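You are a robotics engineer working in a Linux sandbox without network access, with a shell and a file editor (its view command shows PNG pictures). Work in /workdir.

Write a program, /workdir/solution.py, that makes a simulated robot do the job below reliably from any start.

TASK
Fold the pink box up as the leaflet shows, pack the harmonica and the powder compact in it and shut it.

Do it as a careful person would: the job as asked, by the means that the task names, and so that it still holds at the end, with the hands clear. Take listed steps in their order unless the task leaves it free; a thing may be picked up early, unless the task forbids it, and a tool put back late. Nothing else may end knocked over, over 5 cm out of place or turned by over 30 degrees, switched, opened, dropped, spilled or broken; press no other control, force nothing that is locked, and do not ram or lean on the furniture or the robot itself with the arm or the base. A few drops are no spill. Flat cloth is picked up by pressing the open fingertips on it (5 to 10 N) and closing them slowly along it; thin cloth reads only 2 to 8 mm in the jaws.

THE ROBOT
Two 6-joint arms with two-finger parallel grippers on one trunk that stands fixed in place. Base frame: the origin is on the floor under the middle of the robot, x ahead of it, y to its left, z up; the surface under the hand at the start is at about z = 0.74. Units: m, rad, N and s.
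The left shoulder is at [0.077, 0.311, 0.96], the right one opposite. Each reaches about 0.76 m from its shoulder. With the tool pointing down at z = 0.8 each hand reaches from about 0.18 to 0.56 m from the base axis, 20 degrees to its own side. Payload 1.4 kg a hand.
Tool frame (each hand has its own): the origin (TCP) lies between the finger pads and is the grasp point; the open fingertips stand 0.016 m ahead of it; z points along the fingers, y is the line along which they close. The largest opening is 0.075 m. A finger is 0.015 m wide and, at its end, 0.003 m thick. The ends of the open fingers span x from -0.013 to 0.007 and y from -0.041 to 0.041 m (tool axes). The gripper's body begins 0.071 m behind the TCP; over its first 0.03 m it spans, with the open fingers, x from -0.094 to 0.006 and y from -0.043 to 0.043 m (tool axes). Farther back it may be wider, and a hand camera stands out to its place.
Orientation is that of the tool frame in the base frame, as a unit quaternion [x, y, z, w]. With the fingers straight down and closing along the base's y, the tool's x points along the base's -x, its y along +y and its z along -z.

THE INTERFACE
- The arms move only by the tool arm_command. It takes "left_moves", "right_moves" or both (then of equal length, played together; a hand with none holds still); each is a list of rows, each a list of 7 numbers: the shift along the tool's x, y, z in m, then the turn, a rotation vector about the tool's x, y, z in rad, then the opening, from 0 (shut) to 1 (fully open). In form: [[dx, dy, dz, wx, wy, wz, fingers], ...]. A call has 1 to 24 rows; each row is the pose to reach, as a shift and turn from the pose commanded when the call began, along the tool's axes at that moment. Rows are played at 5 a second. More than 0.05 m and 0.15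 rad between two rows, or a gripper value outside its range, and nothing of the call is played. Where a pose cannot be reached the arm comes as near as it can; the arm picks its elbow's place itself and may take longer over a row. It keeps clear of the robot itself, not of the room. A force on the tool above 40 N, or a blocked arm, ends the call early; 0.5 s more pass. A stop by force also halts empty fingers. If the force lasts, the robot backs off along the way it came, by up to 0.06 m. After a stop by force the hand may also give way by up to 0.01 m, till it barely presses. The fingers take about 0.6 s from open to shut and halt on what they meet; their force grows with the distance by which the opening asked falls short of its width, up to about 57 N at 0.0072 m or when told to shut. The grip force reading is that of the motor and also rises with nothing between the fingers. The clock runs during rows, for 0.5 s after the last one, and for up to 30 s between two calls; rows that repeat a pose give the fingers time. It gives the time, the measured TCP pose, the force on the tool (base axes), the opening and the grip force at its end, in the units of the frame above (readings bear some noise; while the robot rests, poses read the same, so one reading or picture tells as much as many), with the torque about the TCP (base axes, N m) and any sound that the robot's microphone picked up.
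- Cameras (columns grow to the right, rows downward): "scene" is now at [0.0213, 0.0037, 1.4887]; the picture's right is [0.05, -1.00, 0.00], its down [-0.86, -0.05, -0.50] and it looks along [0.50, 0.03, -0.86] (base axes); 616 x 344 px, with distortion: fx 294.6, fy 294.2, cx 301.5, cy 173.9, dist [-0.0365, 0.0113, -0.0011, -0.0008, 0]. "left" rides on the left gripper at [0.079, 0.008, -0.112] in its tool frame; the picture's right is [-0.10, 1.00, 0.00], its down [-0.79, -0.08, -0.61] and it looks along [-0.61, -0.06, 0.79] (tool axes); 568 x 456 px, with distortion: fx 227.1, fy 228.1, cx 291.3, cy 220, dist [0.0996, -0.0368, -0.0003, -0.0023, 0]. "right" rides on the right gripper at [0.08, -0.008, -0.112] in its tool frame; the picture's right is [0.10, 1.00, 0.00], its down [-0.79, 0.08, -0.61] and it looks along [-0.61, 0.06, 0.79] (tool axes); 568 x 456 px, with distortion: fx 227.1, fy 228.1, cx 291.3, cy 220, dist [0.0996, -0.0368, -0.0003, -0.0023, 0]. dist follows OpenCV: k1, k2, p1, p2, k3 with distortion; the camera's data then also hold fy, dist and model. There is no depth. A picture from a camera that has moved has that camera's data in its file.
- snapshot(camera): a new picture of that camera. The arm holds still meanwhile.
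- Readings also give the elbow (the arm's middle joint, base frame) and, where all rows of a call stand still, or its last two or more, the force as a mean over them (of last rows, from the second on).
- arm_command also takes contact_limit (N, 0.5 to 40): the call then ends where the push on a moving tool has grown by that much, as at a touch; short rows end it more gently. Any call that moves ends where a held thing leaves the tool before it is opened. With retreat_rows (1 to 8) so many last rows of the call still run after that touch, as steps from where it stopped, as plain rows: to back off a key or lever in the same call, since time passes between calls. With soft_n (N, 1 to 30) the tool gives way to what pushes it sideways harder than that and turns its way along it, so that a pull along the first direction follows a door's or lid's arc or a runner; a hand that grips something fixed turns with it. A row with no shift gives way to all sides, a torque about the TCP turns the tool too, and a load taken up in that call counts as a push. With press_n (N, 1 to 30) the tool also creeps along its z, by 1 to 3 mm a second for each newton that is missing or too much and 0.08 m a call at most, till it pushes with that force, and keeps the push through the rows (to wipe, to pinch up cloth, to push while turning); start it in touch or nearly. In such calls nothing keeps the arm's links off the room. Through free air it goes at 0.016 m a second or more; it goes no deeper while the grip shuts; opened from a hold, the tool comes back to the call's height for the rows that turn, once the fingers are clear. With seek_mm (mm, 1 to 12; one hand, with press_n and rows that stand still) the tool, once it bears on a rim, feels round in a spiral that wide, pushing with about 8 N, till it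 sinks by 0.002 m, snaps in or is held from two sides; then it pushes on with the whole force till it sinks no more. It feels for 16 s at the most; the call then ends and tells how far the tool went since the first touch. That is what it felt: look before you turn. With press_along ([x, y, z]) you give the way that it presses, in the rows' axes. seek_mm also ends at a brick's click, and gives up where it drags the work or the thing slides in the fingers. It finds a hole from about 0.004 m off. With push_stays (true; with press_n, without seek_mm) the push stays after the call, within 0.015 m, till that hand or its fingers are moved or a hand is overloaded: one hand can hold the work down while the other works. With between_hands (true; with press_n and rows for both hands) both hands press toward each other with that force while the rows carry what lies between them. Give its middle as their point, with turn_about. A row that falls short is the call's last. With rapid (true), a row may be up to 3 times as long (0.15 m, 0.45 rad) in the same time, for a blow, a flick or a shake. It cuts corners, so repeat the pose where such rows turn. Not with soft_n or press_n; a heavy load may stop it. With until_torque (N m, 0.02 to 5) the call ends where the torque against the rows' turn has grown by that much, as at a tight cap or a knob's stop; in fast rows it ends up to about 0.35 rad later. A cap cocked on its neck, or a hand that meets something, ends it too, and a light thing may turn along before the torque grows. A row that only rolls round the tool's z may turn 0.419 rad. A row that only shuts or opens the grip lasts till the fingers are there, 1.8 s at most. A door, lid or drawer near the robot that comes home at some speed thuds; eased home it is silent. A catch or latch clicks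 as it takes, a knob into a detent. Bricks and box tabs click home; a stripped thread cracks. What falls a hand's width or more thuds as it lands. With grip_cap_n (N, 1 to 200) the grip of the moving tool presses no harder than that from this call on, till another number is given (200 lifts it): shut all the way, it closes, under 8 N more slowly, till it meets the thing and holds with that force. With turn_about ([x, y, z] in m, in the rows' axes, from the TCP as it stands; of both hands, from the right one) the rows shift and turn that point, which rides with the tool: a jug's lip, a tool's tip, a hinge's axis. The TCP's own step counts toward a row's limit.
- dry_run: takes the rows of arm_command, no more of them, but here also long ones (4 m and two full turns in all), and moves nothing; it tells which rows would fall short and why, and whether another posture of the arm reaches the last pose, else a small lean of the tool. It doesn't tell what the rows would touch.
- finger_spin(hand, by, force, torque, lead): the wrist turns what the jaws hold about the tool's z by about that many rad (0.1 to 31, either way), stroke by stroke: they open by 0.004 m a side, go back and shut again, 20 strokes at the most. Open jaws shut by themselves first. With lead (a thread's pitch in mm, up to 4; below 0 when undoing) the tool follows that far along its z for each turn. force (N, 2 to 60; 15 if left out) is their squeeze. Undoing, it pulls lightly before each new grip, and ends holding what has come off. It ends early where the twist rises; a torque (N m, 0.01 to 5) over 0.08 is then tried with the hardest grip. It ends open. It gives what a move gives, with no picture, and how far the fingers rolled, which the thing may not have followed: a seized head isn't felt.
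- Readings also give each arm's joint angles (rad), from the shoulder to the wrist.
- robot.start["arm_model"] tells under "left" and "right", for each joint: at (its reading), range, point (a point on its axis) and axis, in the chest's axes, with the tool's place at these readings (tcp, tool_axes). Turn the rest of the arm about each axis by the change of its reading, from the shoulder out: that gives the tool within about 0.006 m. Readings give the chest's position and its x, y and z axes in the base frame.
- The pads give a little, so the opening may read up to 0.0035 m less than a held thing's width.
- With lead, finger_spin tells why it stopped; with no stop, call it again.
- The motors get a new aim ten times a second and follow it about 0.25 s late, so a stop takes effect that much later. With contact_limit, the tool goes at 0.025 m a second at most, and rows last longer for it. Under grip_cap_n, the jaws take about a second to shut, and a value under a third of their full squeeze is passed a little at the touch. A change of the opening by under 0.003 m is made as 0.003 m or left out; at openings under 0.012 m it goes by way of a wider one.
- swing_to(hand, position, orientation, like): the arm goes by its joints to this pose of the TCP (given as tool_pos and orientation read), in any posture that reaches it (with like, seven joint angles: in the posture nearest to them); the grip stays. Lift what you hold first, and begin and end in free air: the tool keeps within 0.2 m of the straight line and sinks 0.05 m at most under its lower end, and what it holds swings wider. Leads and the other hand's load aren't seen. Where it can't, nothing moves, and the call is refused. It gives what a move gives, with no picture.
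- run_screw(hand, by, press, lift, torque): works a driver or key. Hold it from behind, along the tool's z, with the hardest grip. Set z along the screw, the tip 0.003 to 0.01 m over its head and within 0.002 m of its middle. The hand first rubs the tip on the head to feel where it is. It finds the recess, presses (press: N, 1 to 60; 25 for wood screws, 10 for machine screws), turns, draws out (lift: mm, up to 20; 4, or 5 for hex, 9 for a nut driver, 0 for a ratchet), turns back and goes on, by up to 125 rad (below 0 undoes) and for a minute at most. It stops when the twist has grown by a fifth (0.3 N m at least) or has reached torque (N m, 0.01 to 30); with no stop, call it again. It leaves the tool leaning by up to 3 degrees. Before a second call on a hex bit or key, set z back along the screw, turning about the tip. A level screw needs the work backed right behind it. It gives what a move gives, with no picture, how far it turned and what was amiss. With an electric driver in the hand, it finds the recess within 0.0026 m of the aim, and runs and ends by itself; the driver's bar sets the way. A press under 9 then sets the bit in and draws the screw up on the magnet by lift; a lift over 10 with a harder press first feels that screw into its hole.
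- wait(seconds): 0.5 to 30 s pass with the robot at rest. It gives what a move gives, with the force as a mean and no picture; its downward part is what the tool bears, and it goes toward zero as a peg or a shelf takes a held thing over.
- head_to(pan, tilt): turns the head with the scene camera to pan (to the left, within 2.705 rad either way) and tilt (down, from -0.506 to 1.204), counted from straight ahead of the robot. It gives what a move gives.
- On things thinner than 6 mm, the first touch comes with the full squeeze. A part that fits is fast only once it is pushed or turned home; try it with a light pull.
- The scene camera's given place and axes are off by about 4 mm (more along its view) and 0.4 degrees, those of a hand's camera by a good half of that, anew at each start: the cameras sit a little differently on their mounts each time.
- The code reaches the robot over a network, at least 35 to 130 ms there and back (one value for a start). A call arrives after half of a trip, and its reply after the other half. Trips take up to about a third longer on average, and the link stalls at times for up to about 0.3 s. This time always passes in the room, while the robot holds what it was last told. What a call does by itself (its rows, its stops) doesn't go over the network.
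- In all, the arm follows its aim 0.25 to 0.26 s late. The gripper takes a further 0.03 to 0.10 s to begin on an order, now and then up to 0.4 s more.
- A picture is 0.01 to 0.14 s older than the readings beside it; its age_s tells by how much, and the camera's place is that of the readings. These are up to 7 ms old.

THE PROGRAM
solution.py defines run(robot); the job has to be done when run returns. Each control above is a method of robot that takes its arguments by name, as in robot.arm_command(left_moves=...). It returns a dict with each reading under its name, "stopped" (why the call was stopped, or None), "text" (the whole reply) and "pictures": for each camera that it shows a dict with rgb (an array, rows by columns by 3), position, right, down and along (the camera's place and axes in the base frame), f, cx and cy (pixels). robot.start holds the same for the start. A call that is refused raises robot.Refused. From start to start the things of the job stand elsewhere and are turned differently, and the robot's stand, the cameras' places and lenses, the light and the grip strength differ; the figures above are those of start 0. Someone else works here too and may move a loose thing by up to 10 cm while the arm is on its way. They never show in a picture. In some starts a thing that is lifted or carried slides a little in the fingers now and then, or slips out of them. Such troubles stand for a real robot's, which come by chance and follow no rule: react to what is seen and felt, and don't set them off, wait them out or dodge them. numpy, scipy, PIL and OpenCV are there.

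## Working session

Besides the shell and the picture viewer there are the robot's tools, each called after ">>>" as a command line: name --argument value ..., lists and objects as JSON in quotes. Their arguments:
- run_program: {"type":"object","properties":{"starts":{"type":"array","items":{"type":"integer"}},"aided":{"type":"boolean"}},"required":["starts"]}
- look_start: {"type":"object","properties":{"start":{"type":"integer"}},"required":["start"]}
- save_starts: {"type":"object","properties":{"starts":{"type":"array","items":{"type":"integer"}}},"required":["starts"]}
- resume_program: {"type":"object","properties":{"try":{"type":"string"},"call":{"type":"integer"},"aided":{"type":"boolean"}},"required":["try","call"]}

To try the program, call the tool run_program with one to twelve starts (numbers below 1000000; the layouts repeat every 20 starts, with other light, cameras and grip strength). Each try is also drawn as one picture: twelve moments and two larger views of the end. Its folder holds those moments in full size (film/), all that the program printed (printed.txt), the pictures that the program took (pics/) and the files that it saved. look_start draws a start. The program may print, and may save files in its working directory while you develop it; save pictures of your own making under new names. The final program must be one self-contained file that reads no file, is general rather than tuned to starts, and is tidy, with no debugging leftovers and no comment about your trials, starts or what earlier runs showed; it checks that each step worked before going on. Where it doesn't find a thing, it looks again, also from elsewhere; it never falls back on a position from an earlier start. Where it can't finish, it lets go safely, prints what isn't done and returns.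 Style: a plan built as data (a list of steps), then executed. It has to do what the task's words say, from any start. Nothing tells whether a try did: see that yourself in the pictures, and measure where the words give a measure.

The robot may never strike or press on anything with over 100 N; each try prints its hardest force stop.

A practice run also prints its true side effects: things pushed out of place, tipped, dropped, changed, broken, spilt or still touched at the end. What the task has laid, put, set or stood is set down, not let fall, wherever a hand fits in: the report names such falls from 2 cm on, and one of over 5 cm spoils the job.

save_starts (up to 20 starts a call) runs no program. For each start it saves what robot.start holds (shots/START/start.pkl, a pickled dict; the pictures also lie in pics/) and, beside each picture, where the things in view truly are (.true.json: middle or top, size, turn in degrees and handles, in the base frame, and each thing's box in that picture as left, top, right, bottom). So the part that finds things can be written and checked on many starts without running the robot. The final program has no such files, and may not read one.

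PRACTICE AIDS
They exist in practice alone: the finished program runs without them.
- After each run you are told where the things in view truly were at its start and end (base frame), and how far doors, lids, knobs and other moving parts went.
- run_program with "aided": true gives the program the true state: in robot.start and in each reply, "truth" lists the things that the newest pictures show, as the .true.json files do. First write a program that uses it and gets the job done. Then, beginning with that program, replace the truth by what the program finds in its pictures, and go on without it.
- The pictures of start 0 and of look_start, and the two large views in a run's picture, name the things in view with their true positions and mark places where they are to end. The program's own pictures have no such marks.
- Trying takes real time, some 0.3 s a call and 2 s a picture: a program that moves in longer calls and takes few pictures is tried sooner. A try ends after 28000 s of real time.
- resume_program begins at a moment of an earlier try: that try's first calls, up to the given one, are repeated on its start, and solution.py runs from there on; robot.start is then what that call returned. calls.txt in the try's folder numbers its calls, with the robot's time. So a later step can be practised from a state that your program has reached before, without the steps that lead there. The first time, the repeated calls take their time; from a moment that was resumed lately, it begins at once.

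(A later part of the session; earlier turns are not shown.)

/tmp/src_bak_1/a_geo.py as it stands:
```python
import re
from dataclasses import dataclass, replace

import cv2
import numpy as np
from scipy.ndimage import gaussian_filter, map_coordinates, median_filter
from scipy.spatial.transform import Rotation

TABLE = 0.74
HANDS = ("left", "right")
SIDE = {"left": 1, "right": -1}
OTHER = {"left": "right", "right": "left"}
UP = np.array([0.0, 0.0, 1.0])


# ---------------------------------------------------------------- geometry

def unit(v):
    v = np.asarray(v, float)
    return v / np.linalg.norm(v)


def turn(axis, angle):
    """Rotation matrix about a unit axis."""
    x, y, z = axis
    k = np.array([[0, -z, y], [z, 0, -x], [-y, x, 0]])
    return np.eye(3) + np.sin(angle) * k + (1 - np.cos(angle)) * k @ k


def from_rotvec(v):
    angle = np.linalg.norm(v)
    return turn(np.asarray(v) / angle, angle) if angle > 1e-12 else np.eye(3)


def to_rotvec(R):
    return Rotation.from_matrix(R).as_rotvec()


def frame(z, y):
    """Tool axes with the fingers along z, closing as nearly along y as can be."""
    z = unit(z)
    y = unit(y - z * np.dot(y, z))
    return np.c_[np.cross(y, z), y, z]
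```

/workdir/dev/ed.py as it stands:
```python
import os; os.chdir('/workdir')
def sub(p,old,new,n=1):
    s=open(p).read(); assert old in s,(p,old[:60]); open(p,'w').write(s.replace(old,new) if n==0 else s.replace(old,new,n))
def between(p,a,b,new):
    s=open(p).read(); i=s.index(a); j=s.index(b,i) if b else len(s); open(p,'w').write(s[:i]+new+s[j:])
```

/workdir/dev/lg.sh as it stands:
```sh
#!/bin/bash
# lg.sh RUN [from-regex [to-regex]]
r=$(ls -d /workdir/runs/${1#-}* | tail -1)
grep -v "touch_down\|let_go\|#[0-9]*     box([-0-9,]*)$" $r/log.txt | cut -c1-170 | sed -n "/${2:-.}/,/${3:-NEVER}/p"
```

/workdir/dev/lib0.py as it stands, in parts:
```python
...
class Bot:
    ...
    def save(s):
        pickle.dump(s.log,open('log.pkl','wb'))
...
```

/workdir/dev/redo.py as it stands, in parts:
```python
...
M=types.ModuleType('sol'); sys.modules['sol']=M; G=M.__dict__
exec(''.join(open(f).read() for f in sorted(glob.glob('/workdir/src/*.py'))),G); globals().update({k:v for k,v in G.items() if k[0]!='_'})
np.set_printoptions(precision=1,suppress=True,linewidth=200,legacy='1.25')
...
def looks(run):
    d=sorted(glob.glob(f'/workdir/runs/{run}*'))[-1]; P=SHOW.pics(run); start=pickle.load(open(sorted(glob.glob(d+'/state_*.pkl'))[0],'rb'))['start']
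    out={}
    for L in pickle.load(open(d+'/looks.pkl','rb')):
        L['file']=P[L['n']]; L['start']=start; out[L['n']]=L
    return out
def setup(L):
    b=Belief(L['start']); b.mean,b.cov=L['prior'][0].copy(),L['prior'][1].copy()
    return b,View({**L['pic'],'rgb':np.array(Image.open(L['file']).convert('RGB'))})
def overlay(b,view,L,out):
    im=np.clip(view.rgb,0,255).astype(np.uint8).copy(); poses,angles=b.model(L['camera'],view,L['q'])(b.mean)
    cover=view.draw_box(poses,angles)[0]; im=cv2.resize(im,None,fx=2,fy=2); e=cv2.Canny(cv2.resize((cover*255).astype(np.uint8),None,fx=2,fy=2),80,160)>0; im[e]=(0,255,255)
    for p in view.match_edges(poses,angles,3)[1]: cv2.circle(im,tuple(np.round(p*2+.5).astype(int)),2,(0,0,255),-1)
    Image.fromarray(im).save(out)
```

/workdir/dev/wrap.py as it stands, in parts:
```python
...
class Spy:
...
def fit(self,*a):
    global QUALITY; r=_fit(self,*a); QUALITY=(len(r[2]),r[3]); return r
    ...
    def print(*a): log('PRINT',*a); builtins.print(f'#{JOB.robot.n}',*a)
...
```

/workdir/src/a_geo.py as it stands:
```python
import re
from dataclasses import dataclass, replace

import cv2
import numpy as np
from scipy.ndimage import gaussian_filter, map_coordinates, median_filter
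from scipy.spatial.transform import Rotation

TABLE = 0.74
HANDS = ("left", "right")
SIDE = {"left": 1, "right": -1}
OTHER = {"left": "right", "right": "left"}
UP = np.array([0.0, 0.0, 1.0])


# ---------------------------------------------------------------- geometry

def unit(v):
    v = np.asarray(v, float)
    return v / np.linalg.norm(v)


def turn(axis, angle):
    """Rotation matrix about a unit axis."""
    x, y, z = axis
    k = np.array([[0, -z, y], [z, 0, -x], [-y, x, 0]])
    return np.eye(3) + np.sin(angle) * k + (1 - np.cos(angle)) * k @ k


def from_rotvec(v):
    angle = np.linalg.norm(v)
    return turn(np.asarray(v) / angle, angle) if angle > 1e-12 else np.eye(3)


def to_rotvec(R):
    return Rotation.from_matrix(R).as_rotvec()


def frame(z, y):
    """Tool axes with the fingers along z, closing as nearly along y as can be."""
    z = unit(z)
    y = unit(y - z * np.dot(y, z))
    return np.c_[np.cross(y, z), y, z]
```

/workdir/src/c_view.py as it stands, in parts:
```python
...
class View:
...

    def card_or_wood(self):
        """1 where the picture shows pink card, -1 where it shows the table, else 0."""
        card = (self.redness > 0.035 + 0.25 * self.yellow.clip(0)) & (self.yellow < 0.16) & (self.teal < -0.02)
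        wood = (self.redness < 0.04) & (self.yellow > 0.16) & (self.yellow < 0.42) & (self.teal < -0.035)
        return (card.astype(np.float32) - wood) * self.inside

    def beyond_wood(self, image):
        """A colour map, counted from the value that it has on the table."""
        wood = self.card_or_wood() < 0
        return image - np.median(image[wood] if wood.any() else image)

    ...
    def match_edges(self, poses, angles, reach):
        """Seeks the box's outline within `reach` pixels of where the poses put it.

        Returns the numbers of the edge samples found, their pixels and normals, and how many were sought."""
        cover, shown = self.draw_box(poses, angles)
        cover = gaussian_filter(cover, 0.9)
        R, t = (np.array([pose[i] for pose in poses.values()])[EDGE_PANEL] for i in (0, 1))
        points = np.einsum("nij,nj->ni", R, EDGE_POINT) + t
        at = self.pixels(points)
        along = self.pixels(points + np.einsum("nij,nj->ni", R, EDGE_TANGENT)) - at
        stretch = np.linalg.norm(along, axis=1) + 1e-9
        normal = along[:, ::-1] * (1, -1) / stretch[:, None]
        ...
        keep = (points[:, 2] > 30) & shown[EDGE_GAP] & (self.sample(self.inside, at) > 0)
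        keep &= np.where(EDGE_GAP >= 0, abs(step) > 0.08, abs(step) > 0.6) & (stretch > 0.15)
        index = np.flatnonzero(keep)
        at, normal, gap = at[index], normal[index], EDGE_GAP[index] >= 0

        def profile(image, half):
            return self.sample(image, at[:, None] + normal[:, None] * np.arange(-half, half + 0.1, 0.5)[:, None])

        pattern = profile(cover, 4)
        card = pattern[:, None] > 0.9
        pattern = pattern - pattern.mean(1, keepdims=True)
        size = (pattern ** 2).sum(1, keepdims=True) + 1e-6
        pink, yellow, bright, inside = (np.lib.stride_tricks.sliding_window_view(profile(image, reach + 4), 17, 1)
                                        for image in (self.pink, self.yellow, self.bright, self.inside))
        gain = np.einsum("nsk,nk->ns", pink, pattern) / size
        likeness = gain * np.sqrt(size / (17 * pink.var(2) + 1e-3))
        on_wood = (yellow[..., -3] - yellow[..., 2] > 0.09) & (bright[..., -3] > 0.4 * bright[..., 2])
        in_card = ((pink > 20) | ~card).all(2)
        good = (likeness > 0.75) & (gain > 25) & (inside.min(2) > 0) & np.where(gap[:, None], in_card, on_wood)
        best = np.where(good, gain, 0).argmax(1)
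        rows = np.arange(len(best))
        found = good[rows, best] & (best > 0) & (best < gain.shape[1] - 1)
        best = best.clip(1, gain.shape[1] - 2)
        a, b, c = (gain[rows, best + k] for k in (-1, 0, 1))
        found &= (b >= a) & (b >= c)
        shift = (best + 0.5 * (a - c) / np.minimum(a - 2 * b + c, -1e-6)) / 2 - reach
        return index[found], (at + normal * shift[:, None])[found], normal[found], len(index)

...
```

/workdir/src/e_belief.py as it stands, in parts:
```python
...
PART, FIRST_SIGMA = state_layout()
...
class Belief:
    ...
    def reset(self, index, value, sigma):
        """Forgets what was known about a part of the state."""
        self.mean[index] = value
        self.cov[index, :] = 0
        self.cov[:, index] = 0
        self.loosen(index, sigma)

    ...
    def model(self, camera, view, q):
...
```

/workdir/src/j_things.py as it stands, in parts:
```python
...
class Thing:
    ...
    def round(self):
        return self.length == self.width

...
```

```bash
cd /workdir; grep -n "meet\|STOP\|PRINT\|^==" runs/079_start3/log.txt | cut -c1-150 | head -40; dev/lg.sh 079_start3 "== 17" "PRINT" | cut -c1-120;  dev/lg.sh 079_start3 "#40[3-9]" "#440" | cut -c1-120 | head -30
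```

```text
1:== 0 find the box @0 t=0.0
3:== 1 calibrate the left arm @4 t=4.5
11:== 2 calibrate the right arm @18 t=27.6
19:== 3 make room for the blank @32 t=50.0
25:== 4 slide the blank into reach @35 t=50.0
121:PRINT Trouble while trying to slide the blank into reach: the box does not slide to where it can be worked on
127:== 5 fold the near side up @145 t=187.8
157:== 6 fold the far side up @177 t=244.8
158:  #178 ! left hand out of reach, approached as far as the arm can: row 1 (row 1: the arm would meet the other arm; short by 0.008 m and 0.017 rad)
159:PRINT Trouble while trying to fold the far side up: the left arm was stopped: a pose is out of reach
193:== 7 lift the inner wall's edge @216 t=313.6
211:== 8 fold the far front ear in @236 t=350.8
223:== 9 fold the near front ear in @251 t=382.2
231:== 10 fold the near back ear in @260 t=401.9
244:== 11 fold the far back ear in @276 t=437.7
253:== 12 fold the front wall up @285 t=457.0
270:== 13 roll the inner wall in @305 t=496.0
278:  #313 STOP stopped in row 2 (right hand): the held thing left the tool; the commanded pose is now the measured one
286:== 14 press the tabs home @321 t=518.9
297:== 15 make room for the lid @333 t=543.7
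303:== 16 fold the near wing @337 t=547.7
338:== 17 fold the far wing @374 t=612.5
366:PRINT Trouble while trying to fold the far wing: a pose is out of the left arm's reach
542:PRINT Trouble while trying to fold the far wing: the wing+ panel does not stay up
697:  #740 STOP stopped in row 7 (left hand): the force on the tool passed its limit at 40 N (the readings are from after the stop); the commanded pos
699:PRINT Trouble while trying to fold the far wing: the left arm was stopped: stopped in row 7 (left hand): the force on the tool passed its limit at
700:PRINT GAVE UP 17
== 17 fold the far wing @374 t=612.5
#376 fold_lying:3 l at [ 64 228  41] off [-6  4 -5] F [ 3 -3 -2] gap 75.0 g0
#377 l(71, 244) REJECTED box(379,-134,-5) err[-6.4 -2.7 -0.8]
#378 s(181, 362) box(379,-134,-5) err[-6.2 -4.  -0.9]
#381 pry_up:9 l at [ 57 227   0] off [-1  1 -3] F [-2  0 26] gap 68.1 g16
#382 pry_up:10 l at [ 57 227   1] off [-3  1 -2] F [ 3  0 18] gap 61.5 g5
#383 pry_up:12 l at [ 66 226   4] off [5 0 1] F [ 2  0 10] gap 74.1 g0
#384 pry_up:13 l at [ 54 227  13] off [-4  1 -2] F [-6  3  1] gap 74.7 g0
#387 pry_up:9 l at [ 57 225   1] off [-1 -1 -2] F [-4  2 25] gap 66.0 g16
#388 pry_up:10 l at [ 56 226  -1] off [-5  0 -4] F [ 1 -1 21] gap 59.4 g8
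#389 pry_up:12 l at [ 66 224   4] off [ 5 -2  1] F [-1  1 10] gap 74.4 g0
#390 pry_up:13 l at [ 58 227  14] off [ 1  1 -1] F [-7  4  2] gap 74.7 g0
#391 pry_up:16 l at [ 58 229  39] off [-7  3 -8] F [ 7 -3  0] gap 74.7 g0
#392 l(50, 242) REJECTED box(379,-135,-5) err[-6.2 -3.  -0.9] w+=17/14
#393 s(171, 365) box(379,-135,-5) err[-5.9 -3.4 -0.6]
#397 pinch_up:5 l at [ 41 227  45] off [-7  1  1] F [-2 -1  8] gap 2.4 g22
#398 press_flat:5 l at [ 44 227  31] off [-10   1  -1] F [-1  0 11] gap 2.4 g23
#399 press_flat:5 l at [ 31 226  10] off [-18   0 -17] F [0 1 8] gap 14.1 g0
#400 press_flat:5 l at [ 37 226   9] off [-6  0 -9] F [2 1 8] gap 26.1 g0
#401 press_flat:5 l at [ 39 227   5] off [ 0  1 -1] F [-2  2 20] gap 28.8 g0
#402 press_flat:6 l at [ 81 226  35] off [-2  0 -4] F [-9  4  0] gap 28.8 g0
#402 press_flat:7 l at [ 27 226  36] off [-2  0 -3] F [-9  4  0] gap 28.8 g0
PRINT Trouble while trying to fold the far wing: a pose is out of the left arm's reach
#409 s(201, 379) box(377,-137,-4) err[-6.  -4.1 -0. ]
#411 hold_front:4 r at [ 30 -30  85] off [ 0  3 -3] F [ 1 -1  0] gap 50.1 g0
#412 r(81, 130) box(377,-137,-4) err[-7.2 -1.7  0.1] w+=98/14
#413 hold_front:6 r at [ 30 -29  26] off [ 0  4 -2] F [-2 -1  2] gap 50.1 g0
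#414 hold_front:7 r at [ 28 -30  23] off [-2  3 -5] F [0 0 2] gap 8.7 g59
#415 hold_front:12 r at [ 28 -32  20] off [-2  1 -8] F [ 0  0 18] gap 8.4 g58
#417 fold_lying:3 l at [ 56 228  41] off [-9  2 -7] F [-3  2  0] gap 75.0 g0
#418 l(72, 269) REJECTED box(377,-134,-4) err[-7.2 -4.7  0.1] w+=98/14
#419 s(162, 369) box(377,-134,-4) err[-5.8 -4.  -0.2] w+=98/14
#422 pry_up:9 l at [ 56 227   1] off [-2  1 -2] F [-4  2 26] gap 61.8 g9
#423 pry_up:10 l at [ 51 227  -2] off [-10   1  -5] F [ 1 -1 21] gap 49.2 g0
#424 pry_up:12 l at [ 64 226   4] off [3 0 1] F [-1  1 11] gap 74.7 g0
#425 pry_up:13 l at [ 53 229  11] off [-4  3 -4] F [-7  3  2] gap 75.0 g0
#428 pry_up:9 l at [ 57 225   1] off [-1 -1 -2] F [ 1 -1 26] gap 60.9 g8
#429 pry_up:10 l at [ 51 226  -2] off [-10   0  -5] F [ 1 -1 22] gap 49.2 g0
#430 pry_up:12 l at [ 65 225   4] off [ 4 -1  1] F [-1  1 11] gap 74.1 g0
#431 pry_up:13 l at [ 56 228  13] off [-2  2 -2] F [-9  6  2] gap 74.7 g0
#434 pry_up:9 l at [ 56 225   1] off [-1 -1 -2] F [-8  4 27] gap 59.4 g7
#435 pry_up:10 l at [ 51 226  -2] off [-9  0 -5] F [ 1 -1 22] gap 46.8 g0
#436 pry_up:12 l at [ 65 225   4] off [ 4 -1  1] F [-2  1 12] gap 74.4 g0
#437 pry_up:13 l at [ 57 228  14] off [ 0  2 -1] F [-8  4  0] gap 75.0 g0
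#440 pry_up:9 l at [ 56 224   1] off [-1 -2 -2] F [-8  5 26] gap 62.4 g8
```

```bash
cd /workdir; grep -c "(.*) box" runs/079_start*/log.txt; grep -h "REJ" runs/079_start[38]/log.txt | cut -c1-40 | awk '{printf "%s %s%s; ",$1,$2,$3}'; cat > /tmp/g.py <<'EOF'
import sys; sys.path.insert(0,'/workdir/dev')
from redo import *
ims=[]
for run,n in(('079_start3',377),('074_start8',147)):
    L=looks(run)[n]; b,v=setup(L); b.mean=v.fit(b.model(L['camera'],v,L['q']),b.mean,b.cov,[16,10,6,4,3,3])[0]; overlay(b,v,L,'/tmp/o.png'); ims.append(Image.open('/tmp/o.png').resize((760,610)))
W=Image.new('RGB',(1520,610)); [W.paste(im,(760*i,0)) for i,im in enumerate(ims)]; W.save('/workdir/v/a.png')
EOF
python3 /tmp/g.py
```

```text
runs/079_start16/log.txt:41
runs/079_start3/log.txt:67
runs/079_start8/log.txt:58
#214 l(55,241); #377 l(71,244); #392 l(50,242); #418 l(72,269); #445 l(54,261); #472 l(54,242); #499 l(26,242); #526 l(35,231); #553 l(54,215); #580 l(34,238); #597 l(62,282); #650 l(70,276); #677 l(49,249); #704 l(34,236); #731 l(24,231); #209 r(100,380); #434 r(62,242); 
```

View /workdir/v/a.png

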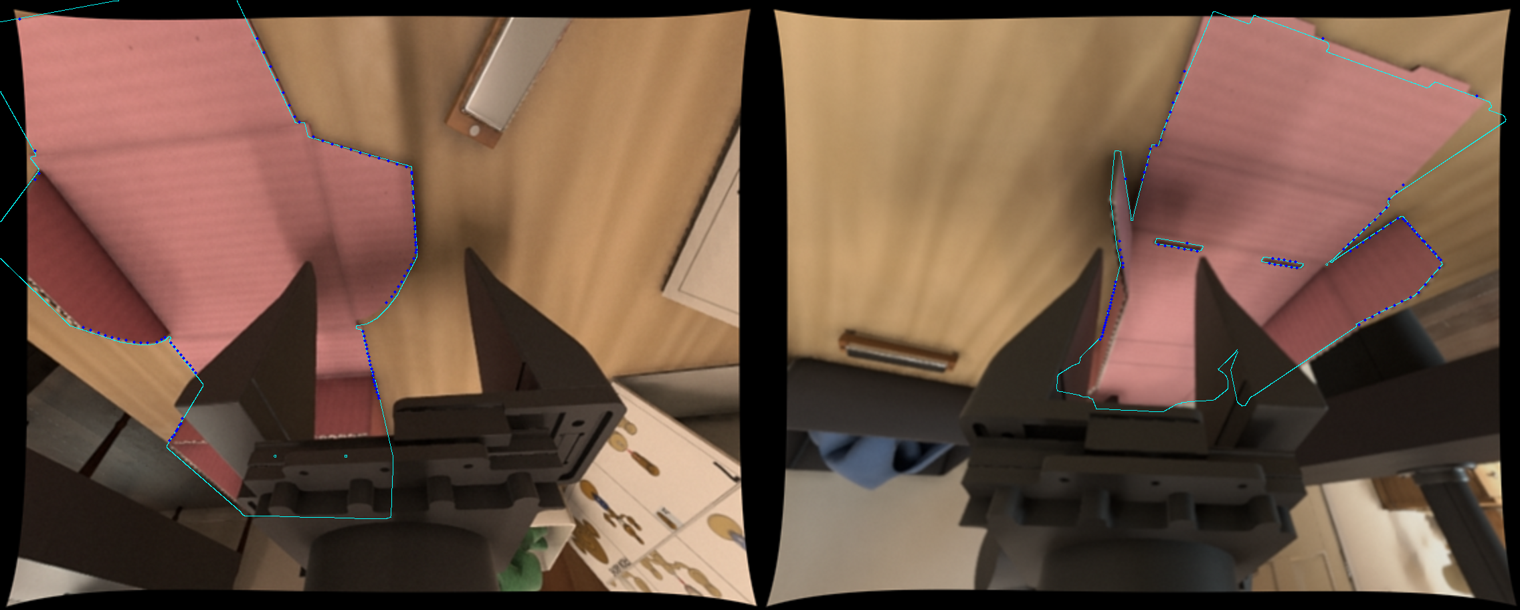

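```bash
cd /workdir; cat > /tmp/e.py <<'EOF'
exec(open('/workdir/dev/ed.py').read())
between('src/c_view.py','    def card_or_wood','    def beyond_wood','''    @cached_property
    def card_or_wood(self):
        """1 where the picture shows pink card, -1 where it shows the table, else 0."""
        card = (self.redness > 0.035 + 0.25 * self.yellow.clip(0)) & (self.yellow < 0.16) & (self.teal < -0.02)
        wood = (self.redness < 0.04) & (self.yellow > 0.16) & (self.yellow < 0.42) & (self.teal < -0.035)
        return (card.astype(np.float32) - wood) * self.inside

''')
import glob
for p in glob.glob('src/*.py'):
    s=open(p).read(); open(p,'w').write(s.replace('card_or_wood()','card_or_wood'))
sub('src/a_geo.py','import dataclass, replace\n','import dataclass, replace\nfrom functools import cached_property\n')
sub('src/c_view.py','''their pixels and normals, and how many were sought."""''','''their pixels and normals, and how many are in plain view."""''')
sub('src/c_view.py','''normal[found], len(index)''','''normal[found], unhidden.sum()''')
sub('src/c_view.py','''        pattern = profile(cover, 4)
''','''        unhidden = (abs(profile(self.card_or_wood, 4)[:, [0, -1]]) > 0.5).all(1)
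        pattern = profile(cover, 4)
''')
sub('src/c_view.py','and how many were sought.','and how many are in plain view.')
EOF
python3 /tmp/e.py; cat > /tmp/g.py <<'EOF'
import sys; sys.path.insert(0,'/workdir/dev')
from redo import *
for run in sys.argv[1:]:
    out=[]
    for n,L in looks(run).items():
        b,v=setup(L); b.reset(PART["slack"], 0, FIRST_SIGMA[PART["slack"]])
        r=v.fit(b.model(L['camera'],v,L['q']),b.mean,b.cov,[x for x in(32,24,16,10,6,4,3,3) if x<=L['widest']]); out.append((round(len(r[2])/max(r[3],1),2),n,L['camera'][0],len(r[2])))
    print(run,sorted(out)[:12])
EOF
export OMP_NUM_THREADS=1; python3 /tmp/g.py 079_start8 074_start3 > /tmp/o1 & python3 /tmp/g.py 079_start3 074_start0 > /tmp/o2; wait; cat /tmp/o1 /tmp/o2 | tr -d "'"; dev/lg.sh 079_start8 "== 12" | cut -c1-125 | grep -v "pry_up\|fold_lying:\|roll_in:6"
```

```text
079_start8 [(0.52, 209, r, 100), (0.56, 219, r, 70), (0.56, 265, r, 93), (0.57, 434, r, 62), (0.58, 259, l, 80), (0.66, 244, l, 107), (0.69, 10, l, 199), (0.69, 336, l, 103), (0.69, 469, s, 131), (0.71, 241, l, 112), (0.72, 235, l, 90), (0.73, 137, l, 140)]
074_start3 [(0.05, 42, l, 14), (0.06, 51, l, 19), (0.62, 74, l, 163), (0.64, 22, r, 129), (0.65, 37, l, 216), (0.66, 46, l, 197), (0.67, 69, l, 205), (0.68, 10, l, 167), (0.68, 55, l, 207), (0.68, 80, l, 211), (0.69, 87, l, 210), (0.69, 92, l, 192)]
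079_start3 [(0.2, 731, l, 24), (0.25, 499, l, 26), (0.27, 526, l, 35), (0.27, 580, l, 34), (0.29, 704, l, 34), (0.34, 214, l, 55), (0.42, 392, l, 50), (0.42, 597, l, 62), (0.43, 445, l, 54), (0.43, 553, l, 54), (0.43, 677, l, 49), (0.45, 472, l, 54)]
074_start0 [(0.52, 10, l, 101), (0.52, 30, r, 108), (0.57, 167, r, 108), (0.6, 208, l, 126), (0.61, 223, r, 99), (0.65, 49, l, 197), (0.65, 193, l, 102), (0.66, 42, l, 183), (0.66, 56, l, 181), (0.67, 58, l, 194), (0.67, 177, r, 82), (0.68, 183, r, 168)]
== 12 fold the front wall up @250 t=403.1
#258 hold_side:4 l at [82 28 80] off [-2 -2 -2] F [2 0 1] gap 69.5 g0
#259 l(80, 174) box(362,13,22) err[-0.5 -2.6  0.1] fe+=82/86
#260 hold_side:6 l at [81 29 38] off [-3 -1 -3] F [1 0 2] gap 69.5 g0
#261 hold_side:7 l at [81 29 38] off [-3 -1 -4] F [0 1 1] gap 2.2 g58
#262 hold_side:10 l at [76 32 34] off [-5  2 -8] F [ 3 -2 13] gap 2.2 g57
#264 raise_front:13 r at [ -35 -215   46] off [ 3 -5 -6] F [0 0 3] gap 40.0 g0
#265 r(93, 263) box(358,12,22) err[-0.3 -0.9  0.3] s+=89/90 inner=26/12 fe+=82/86
#268 raise_front:16 r at [ -37 -168   41] off [ 1  3 -6] F [ 1 -1 -2] gap 2.8 g12
#269 raise_front:17 r at [-37 -96 100] off [  1 -13 -10] F [-4 -4  0] gap 2.8 g12
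#270 raise_front:19 r at [ -39 -167  106] off [-1 -1 -7] F [ 0  0 -2] gap 35.8 g0
== 13 roll the inner wall in @270 t=442.5
#271 roll_in:3 r at [ -39 -151   49] off [-1 -3 -9] F [ 1 -1 -1] gap 50.4 g0
#280 roll_in:8 l at [81 31 34] off [-1  1 -8] F [-3  3 14] gap 2.2 g57
#284 roll_in:10 r at [-36 -73   5] off [ 2  0 -4] F [4 2 2] gap 8.4 g57
== 14 press the tabs home @284 t=463.1
#292 r(68, 75) box(358,11,23) err[ 2.4  3.3 -0.5] rim=76/85 inner=103/95 front=90/90 fe-=90/86 fe+=90/86 s-=89/90
  #294 ! heard: click, click
#295 seat_tabs:7 r at [-11 -76  60] off [-1 -5 -3] F [-1  0 24] gap 0.0 g40
#296 seat_tabs:8 r at [-11 -72 128] off [-1 -1 -5] F [ 1  0 -2] gap 0.0 g40
== 15 make room for the lid @296 t=487.6
    middle_of_table 38
    seek [580.5 253.    0. ]
    free_spot None
    seek [ 562.5 -150.5    0. ]
    free_spot None
== 16 fold the near wing @300 t=491.9
#302 hold_front:4 r at [ 30 -33  77] off [  0   0 -11] F [-7 -1  2] gap 50.3 g0
#303 r(136, 157) box(358,12,23) err[ 2.7  0.6 -0.9] rim=82/85 inner=97/95
#304 hold_front:6 r at [ 32 -35  19] off [ 2 -2 -9] F [-1  0  2] gap 50.3 g0
#305 hold_front:7 r at [ 30 -36  15] off [  0  -3 -13] F [-6 -2  2] gap 8.6 g57
#306 slide_held:3 r at [  -5 -114   14] off [ 1  4 -1] F [-1  2  0] gap 8.5 g57
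#307 s(233, 339) box(369,-58,-4) err[-1.3  0.1 -0. ] inner=99/95
#308 hold_front:12 r at [ 34 -36  12] off [-1  3 -4] F [-1  3 18] gap 8.5 g57
#311 l(130, 236) box(369,-58,-4) err[-2.5 -0.9 -0.1]
#325 l(116, 238) box(369,-58,-4) err[-2.4 -1.1  0.2] w-=18/15
#329 pinch_up:5 l at [-46 224  44] off [ 3 -2  0] F [-2 -1  7] gap 2.0 g47
#330 press_flat:5 l at [-49 225  30] off [ 5 -1 -1] F [-6 -1  9] gap 2.0 g47
#331 press_flat:5 l at [-33 223  12] off [ 16  -3 -15] F [-3  0  3] gap 14.0 g0
#332 press_flat:5 l at [-38 222  11] off [ 4 -4 -7] F [ 0 -1  4] gap 26.6 g0
#333 press_flat:5 l at [-40 221   6] off [-1 -5  1] F [ 2  0 17] gap 29.2 g0
#334 press_flat:6 l at [-84 225  40] off [ 0 -1  1] F [ 2 -1 -2] gap 29.2 g0
#335 press_flat:7 l at [-65 227 108] off [0 1 1] F [ 4 -2  0] gap 75.0 g0
#336 l(103, 256) box(371,-60,-4) err[-1.9  0.3 -0.8] w-=98/98
== 17 fold the far wing @337 t=554.6
#340 l(131, 272) box(371,-60,-4) err[-1.5 -0.  -0.8]
#354 l(114, 270) box(371,-61,-4) err[-1.4  1.5 -0.1] w+=16/15
  #357 STOP stopped in row 12 (left hand): the held thing left the tool; the commanded pose is now the measured one
#359 pinch_up:5 l at [ 47 227  44] off [-2  1  1] F [ 0 -2  6] gap 2.0 g45
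#360 press_flat:5 l at [ 50 226  31] off [-4  0 -1] F [ 0 -1 11] gap 2.0 g45
#361 press_flat:5 l at [ 37 226  12] off [-12   0 -16] F [ 2 -1  5] gap 13.6 g0
#362 press_flat:5 l at [ 41 226  10] off [-2  0 -8] F [0 0 6] gap 26.9 g1
#363 press_flat:5 l at [ 43 227   5] off [4 1 0] F [-3  0 17] gap 26.9 g0
#364 press_flat:6 l at [ 88 225  41] off [ 4 -1  2] F [-6  1  1] gap 26.8 g0
#365 press_flat:7 l at [ 66 226 109] off [1 0 2] F [-10   4  -1] gap 74.6 g0
#366 l(149, 283) box(368,-61,-3) err[-0.8  2.5 -0.1] w+=98/98
== 18 fold the flap @367 t=605.7
#370 l(127, 191) box(368,-61,-3) err[-0.5  0.4 -0.6]
#384 l(95, 167) box(369,-62,-3) err[-1.   1.  -0.7] flap=17/15
#388 pinch_up:5 l at [-37 246  42] off [ 3 -1  0] F [-3  4  7] gap 2.0 g47
#389 press_flat:5 l at [-37 252  31] off [ 3 -1  1] F [-1  2  4] gap 2.0 g48
#390 press_flat:5 l at [-37 252  29] off [ 3 -2 -1] F [ 2 -2  0] gap 14.2 g1
#391 press_flat:6 l at [-40 301  32] off [ 0  1 -2] F [ 0 -2  0] gap 28.6 g0
#392 press_flat:7 l at [-41 267  92] off [-1  0 -1] F [ 0  0 -2] gap 75.0 g0
#393 l(119, 189) box(369,-64,-4) err[-0.1  0.3  0.6] flap=74/76
== 19 raise the back wall and the lid @394 t=650.4
#396 raise_lid:9 l at [-71 204  73] off [ 1 -1 -2] F [-1  0  1] gap 40.0 g0
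#397 l(94, 221) box(369,-64,-4) err[-2.4 -1.4  0.2]
#398 raise_lid:11 l at [-71 204  38] off [ 1 -1 -2] F [ 1 -1  1] gap 40.0 g0
#399 raise_lid:12 l at [-73 204  35] off [-1 -1 -4] F [0 0 1] gap 2.5 g19
#400 raise_lid:13 l at [-74  98 125] off [-2  2 -8] F [-2  5 -5] gap 2.6 g16
#401 raise_lid:15 l at [-71 153 101] off [  2 -12  -1] F [ 3 -4  0] gap 2.8 g17
#402 raise_lid:16 l at [-65 161 170] off [ 0 -1 -2] F [-3  2 -2] gap 29.6 g0
#404 s(191, 288) box(369,-64,-4) err[-0.4 -0.4 -0.2] back=18/18
== 20 pack the harmonica @404 t=672.8
    seek [580.5 253.    1.7]
    seek [584.5 255.5   0. ]
#412 take:12 l at [194 334  27] off [ 3 -1 -2] F [-7  0  2] gap 58.8 g0
#413 take:14 l at [194 333   6] off [ 2 -2  1] F [-1  0  2] gap 58.8 g0
#414 take:15 l at [194 336   5] off [3 1 1] F [-3 -1  2] gap 26.5 g22
#415 take:17 l at [190 338  86] off [ -2   3 -11] F [-1  1 -2] gap 26.5 g21
#417 l(104, 196) box(371,-65,-3) err[ 2.9  0.8 -0.5] inner=97/95 w-=97/102 harm[362. -37. 836.]y175t3
#418 set_down:3 l at [ 2 28 22] off [ 2 -1 -1] F [-3  2  1] gap 26.5 g22
#419 set_down:6 l at [ 0 30  9] off [0 1 2] F [-1  0  3] gap 26.5 g21
#420 set_down:8 l at [ 0 31  7] off [0 2 0] F [0 0 2] gap 41.2 g0
#421 set_down:9 l at [  1  31 102] off [ 1  2 -1] F [ 0 -1 -2] gap 41.2 g0
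#423 s(214, 290) box(371,-66,-4) err[-0.3 -0.5  0.1] w-=97/102 harm[369. -36. 752.]y176
    seek [365.2 -34.5 173.6]
== 21 pack the powder compact @424 t=706.5
    seek [ 562.5 -150.5    0. ]
    seek [ 566.5 -149.5    0. ]
#429 take:12 r at [201 -71  27] off [ 0 -2 -1] F [3 1 2] gap 75.0 g0
#430 take:14 r at [202 -73   4] off [ 1 -3  0] F [-2  0  2] gap 75.0 g0
#431 take:15 r at [202 -71   5] off [ 1 -1  0] F [4 2 2] gap 55.0 g22
#432 take:17 r at [198 -71  87] off [ -3  -1 -10] F [-6 -3 -2] gap 55.0 g22
#434 r(62, 242) REJECTED box(371,-66,-4) err[-0.3 -0.5  0.1] powd[369. -99. 833.]y-41t7
#435 s(199, 290) box(371,-66,-4) err[-0.7 -1.1 -0. ]
#436 set_down:3 r at [ -1 -29  17] off [-1 -4 -6] F [0 0 1] gap 55.0 g21
#437 set_down:6 r at [  0 -28   8] off [ 0 -3  0] F [-3 -2  6] gap 55.0 g21
#438 set_down:8 r at [  2 -27   7] off [ 2 -2  0] F [-1 -1  2] gap 70.3 g0
#439 set_down:9 r at [  1 -27  99] off [ 1 -2 -4] F [ 0 -1 -3] gap 70.3 g0
#441 s(230, 304) box(371,-66,-4) err[-0.4 -0.9  0.1] w-=97/102 powd[369. -99. 751.]y-41
    seek [368.1 -97.9   0. ]
== 22 tip the lid over @442 t=734.5
#444 hold_front:4 r at [ 31 -34  84] off [ 1 -1 -4] F [0 0 1] gap 50.3 g0
#445 r(63, 97) box(371,-66,-4) err[-0.9  0.8 -0.1]
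#446 hold_front:6 r at [ 32 -36  24] off [ 2 -3 -4] F [2 2 1] gap 50.3 g0
#447 hold_front:7 r at [ 31 -35  23] off [ 1 -2 -5] F [1 0 2] gap 8.6 g57
#448 hold_front:12 r at [ 31 -38  19] off [ 1 -5 -9] F [ 1  2 18] gap 8.6 g57
#450 tip_lid:8 l at [ 18 273  56] off [ 3 -1 -2] F [1 1 2] gap 0.0 g30
#451 tip_lid:9 l at [ 17 223 142] off [ 2  1 -4] F [ 3  1 -3] gap 0.0 g30
#452 tip_lid:10 l at [ 16  27 159] off [ 1 -1  0] F [-3  3 -1] gap 0.0 g30
== 23 shut the lid @452 t=754.7
#453 shut_lid:3 r at [ 31 -80  24] off [ 1 -2 -4] F [-1 -1  2] gap 8.6 g57
#454 shut_lid:4 r at [ 29 -80  44] off [-1 -2 -3] F [ 0 -1  1] gap 28.0 g0
#455 shut_lid:6 l at [ 15  -8 131] off [ 0 -3 -3] F [-5  3  2] gap 0.0 g30
#456 shut_lid:15 l at [ 15 -14 122] off [ 0  0 -5] F [-6  4  2] gap 0.0 g30
#457 shut_lid:16 r at [  26 -108   88] off [ 1 -2 -2] F [ 3  0 -1] gap 0.0 g43
#458 shut_lid:17 l at [ 15 -22 108] off [ 0  0 -7] F [-4  3  0] gap 0.0 g31
#459 shut_lid:18 r at [ 26 -60  85] off [ 1 -4 -5] F [ 4 -2 -2] gap 0.0 g43
#460 shut_lid:19 l at [ 16 -25 102] off [ 1  1 -4] F [-4  5  3] gap 0.0 g30
#461 shut_lid:20 r at [ 25 -62  72] off [ 0 -2 -4] F [-2 -1  2] gap 0.0 g43
#462 shut_lid:21 l at [ 15 -30  89] off [ 0  1 -5] F [-3  4  2] gap 0.0 g30
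#463 shut_lid:22 r at [  25 -113   84] off [ 0 -1 -6] F [ 1  0 -2] gap 0.0 g44
#464 shut_lid:23 l at [ 14 -34  62] off [-1  0 -9] F [-2  3  2] gap 0.0 g31
#465 shut_lid:24 l at [ 14 -33  57] off [-1  0 -7] F [ 2  0 13] gap 0.0 g30
#466 shut_lid:25 l at [ 17 -32 122] off [ 2  0 -2] F [-1  0 -2] gap 0.0 g30
#469 s(131, 194) box(371,-65,-4) err[-3.2 -0.8  0. ] flap=88/88
== end @469 t=789.0
PRINT reached the end 469
#470 final box(371,-65,-4)
```

```bash
cd /workdir; wc -l src/*.py dev/*.py dev/*.sh; ls runs 2>/dev/null | tail -5; ls
```

```text
    45 src/a_geo.py
    78 src/b_box.py
   181 src/c_view.py
    60 src/d_arm.py
   131 src/e_belief.py
   160 src/f_hands.py
   103 src/g_job.py
   350 src/h_fold.py
   115 src/i_lid.py
   222 src/j_things.py
   100 src/k_plan.py
    12 dev/cam.py
    26 dev/clear.py
    15 dev/col.py
    19 dev/e1.py
    35 dev/e10.py
    23 dev/e11.py
    11 dev/e2.py
    14 dev/e3.py
    18 dev/e4.py
    18 dev/e5.py
    28 dev/e6.py
    19 dev/e7.py
    19 dev/e8.py
    23 dev/e9.py
     5 dev/ed.py
    32 dev/feas.py
    37 dev/fit0.py
    44 dev/fitcol.py
    28 dev/kin.py
    59 dev/lib0.py
    47 dev/lib1.py
    31 dev/lib2.py
    22 dev/load.py
    22 dev/mock.py
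    17 dev/off.py
    29 dev/redo.py
    23 dev/show.py
   132 dev/wrap.py
     2 dev/x1.py
     9 dev/x2.py
    31 dev/x3.py
     7 dev/x4.py
     3 dev/x5.py
     2 dev/y1.py
    34 dev/y2.py
     4 dev/lg.sh
     2 dev/mk.sh
     3 dev/p.sh
  2450 total
077_start0
078_start8
079_start16
079_start3
079_start8
dev
pics
runs
shots
solution.py
src
start0
v
```

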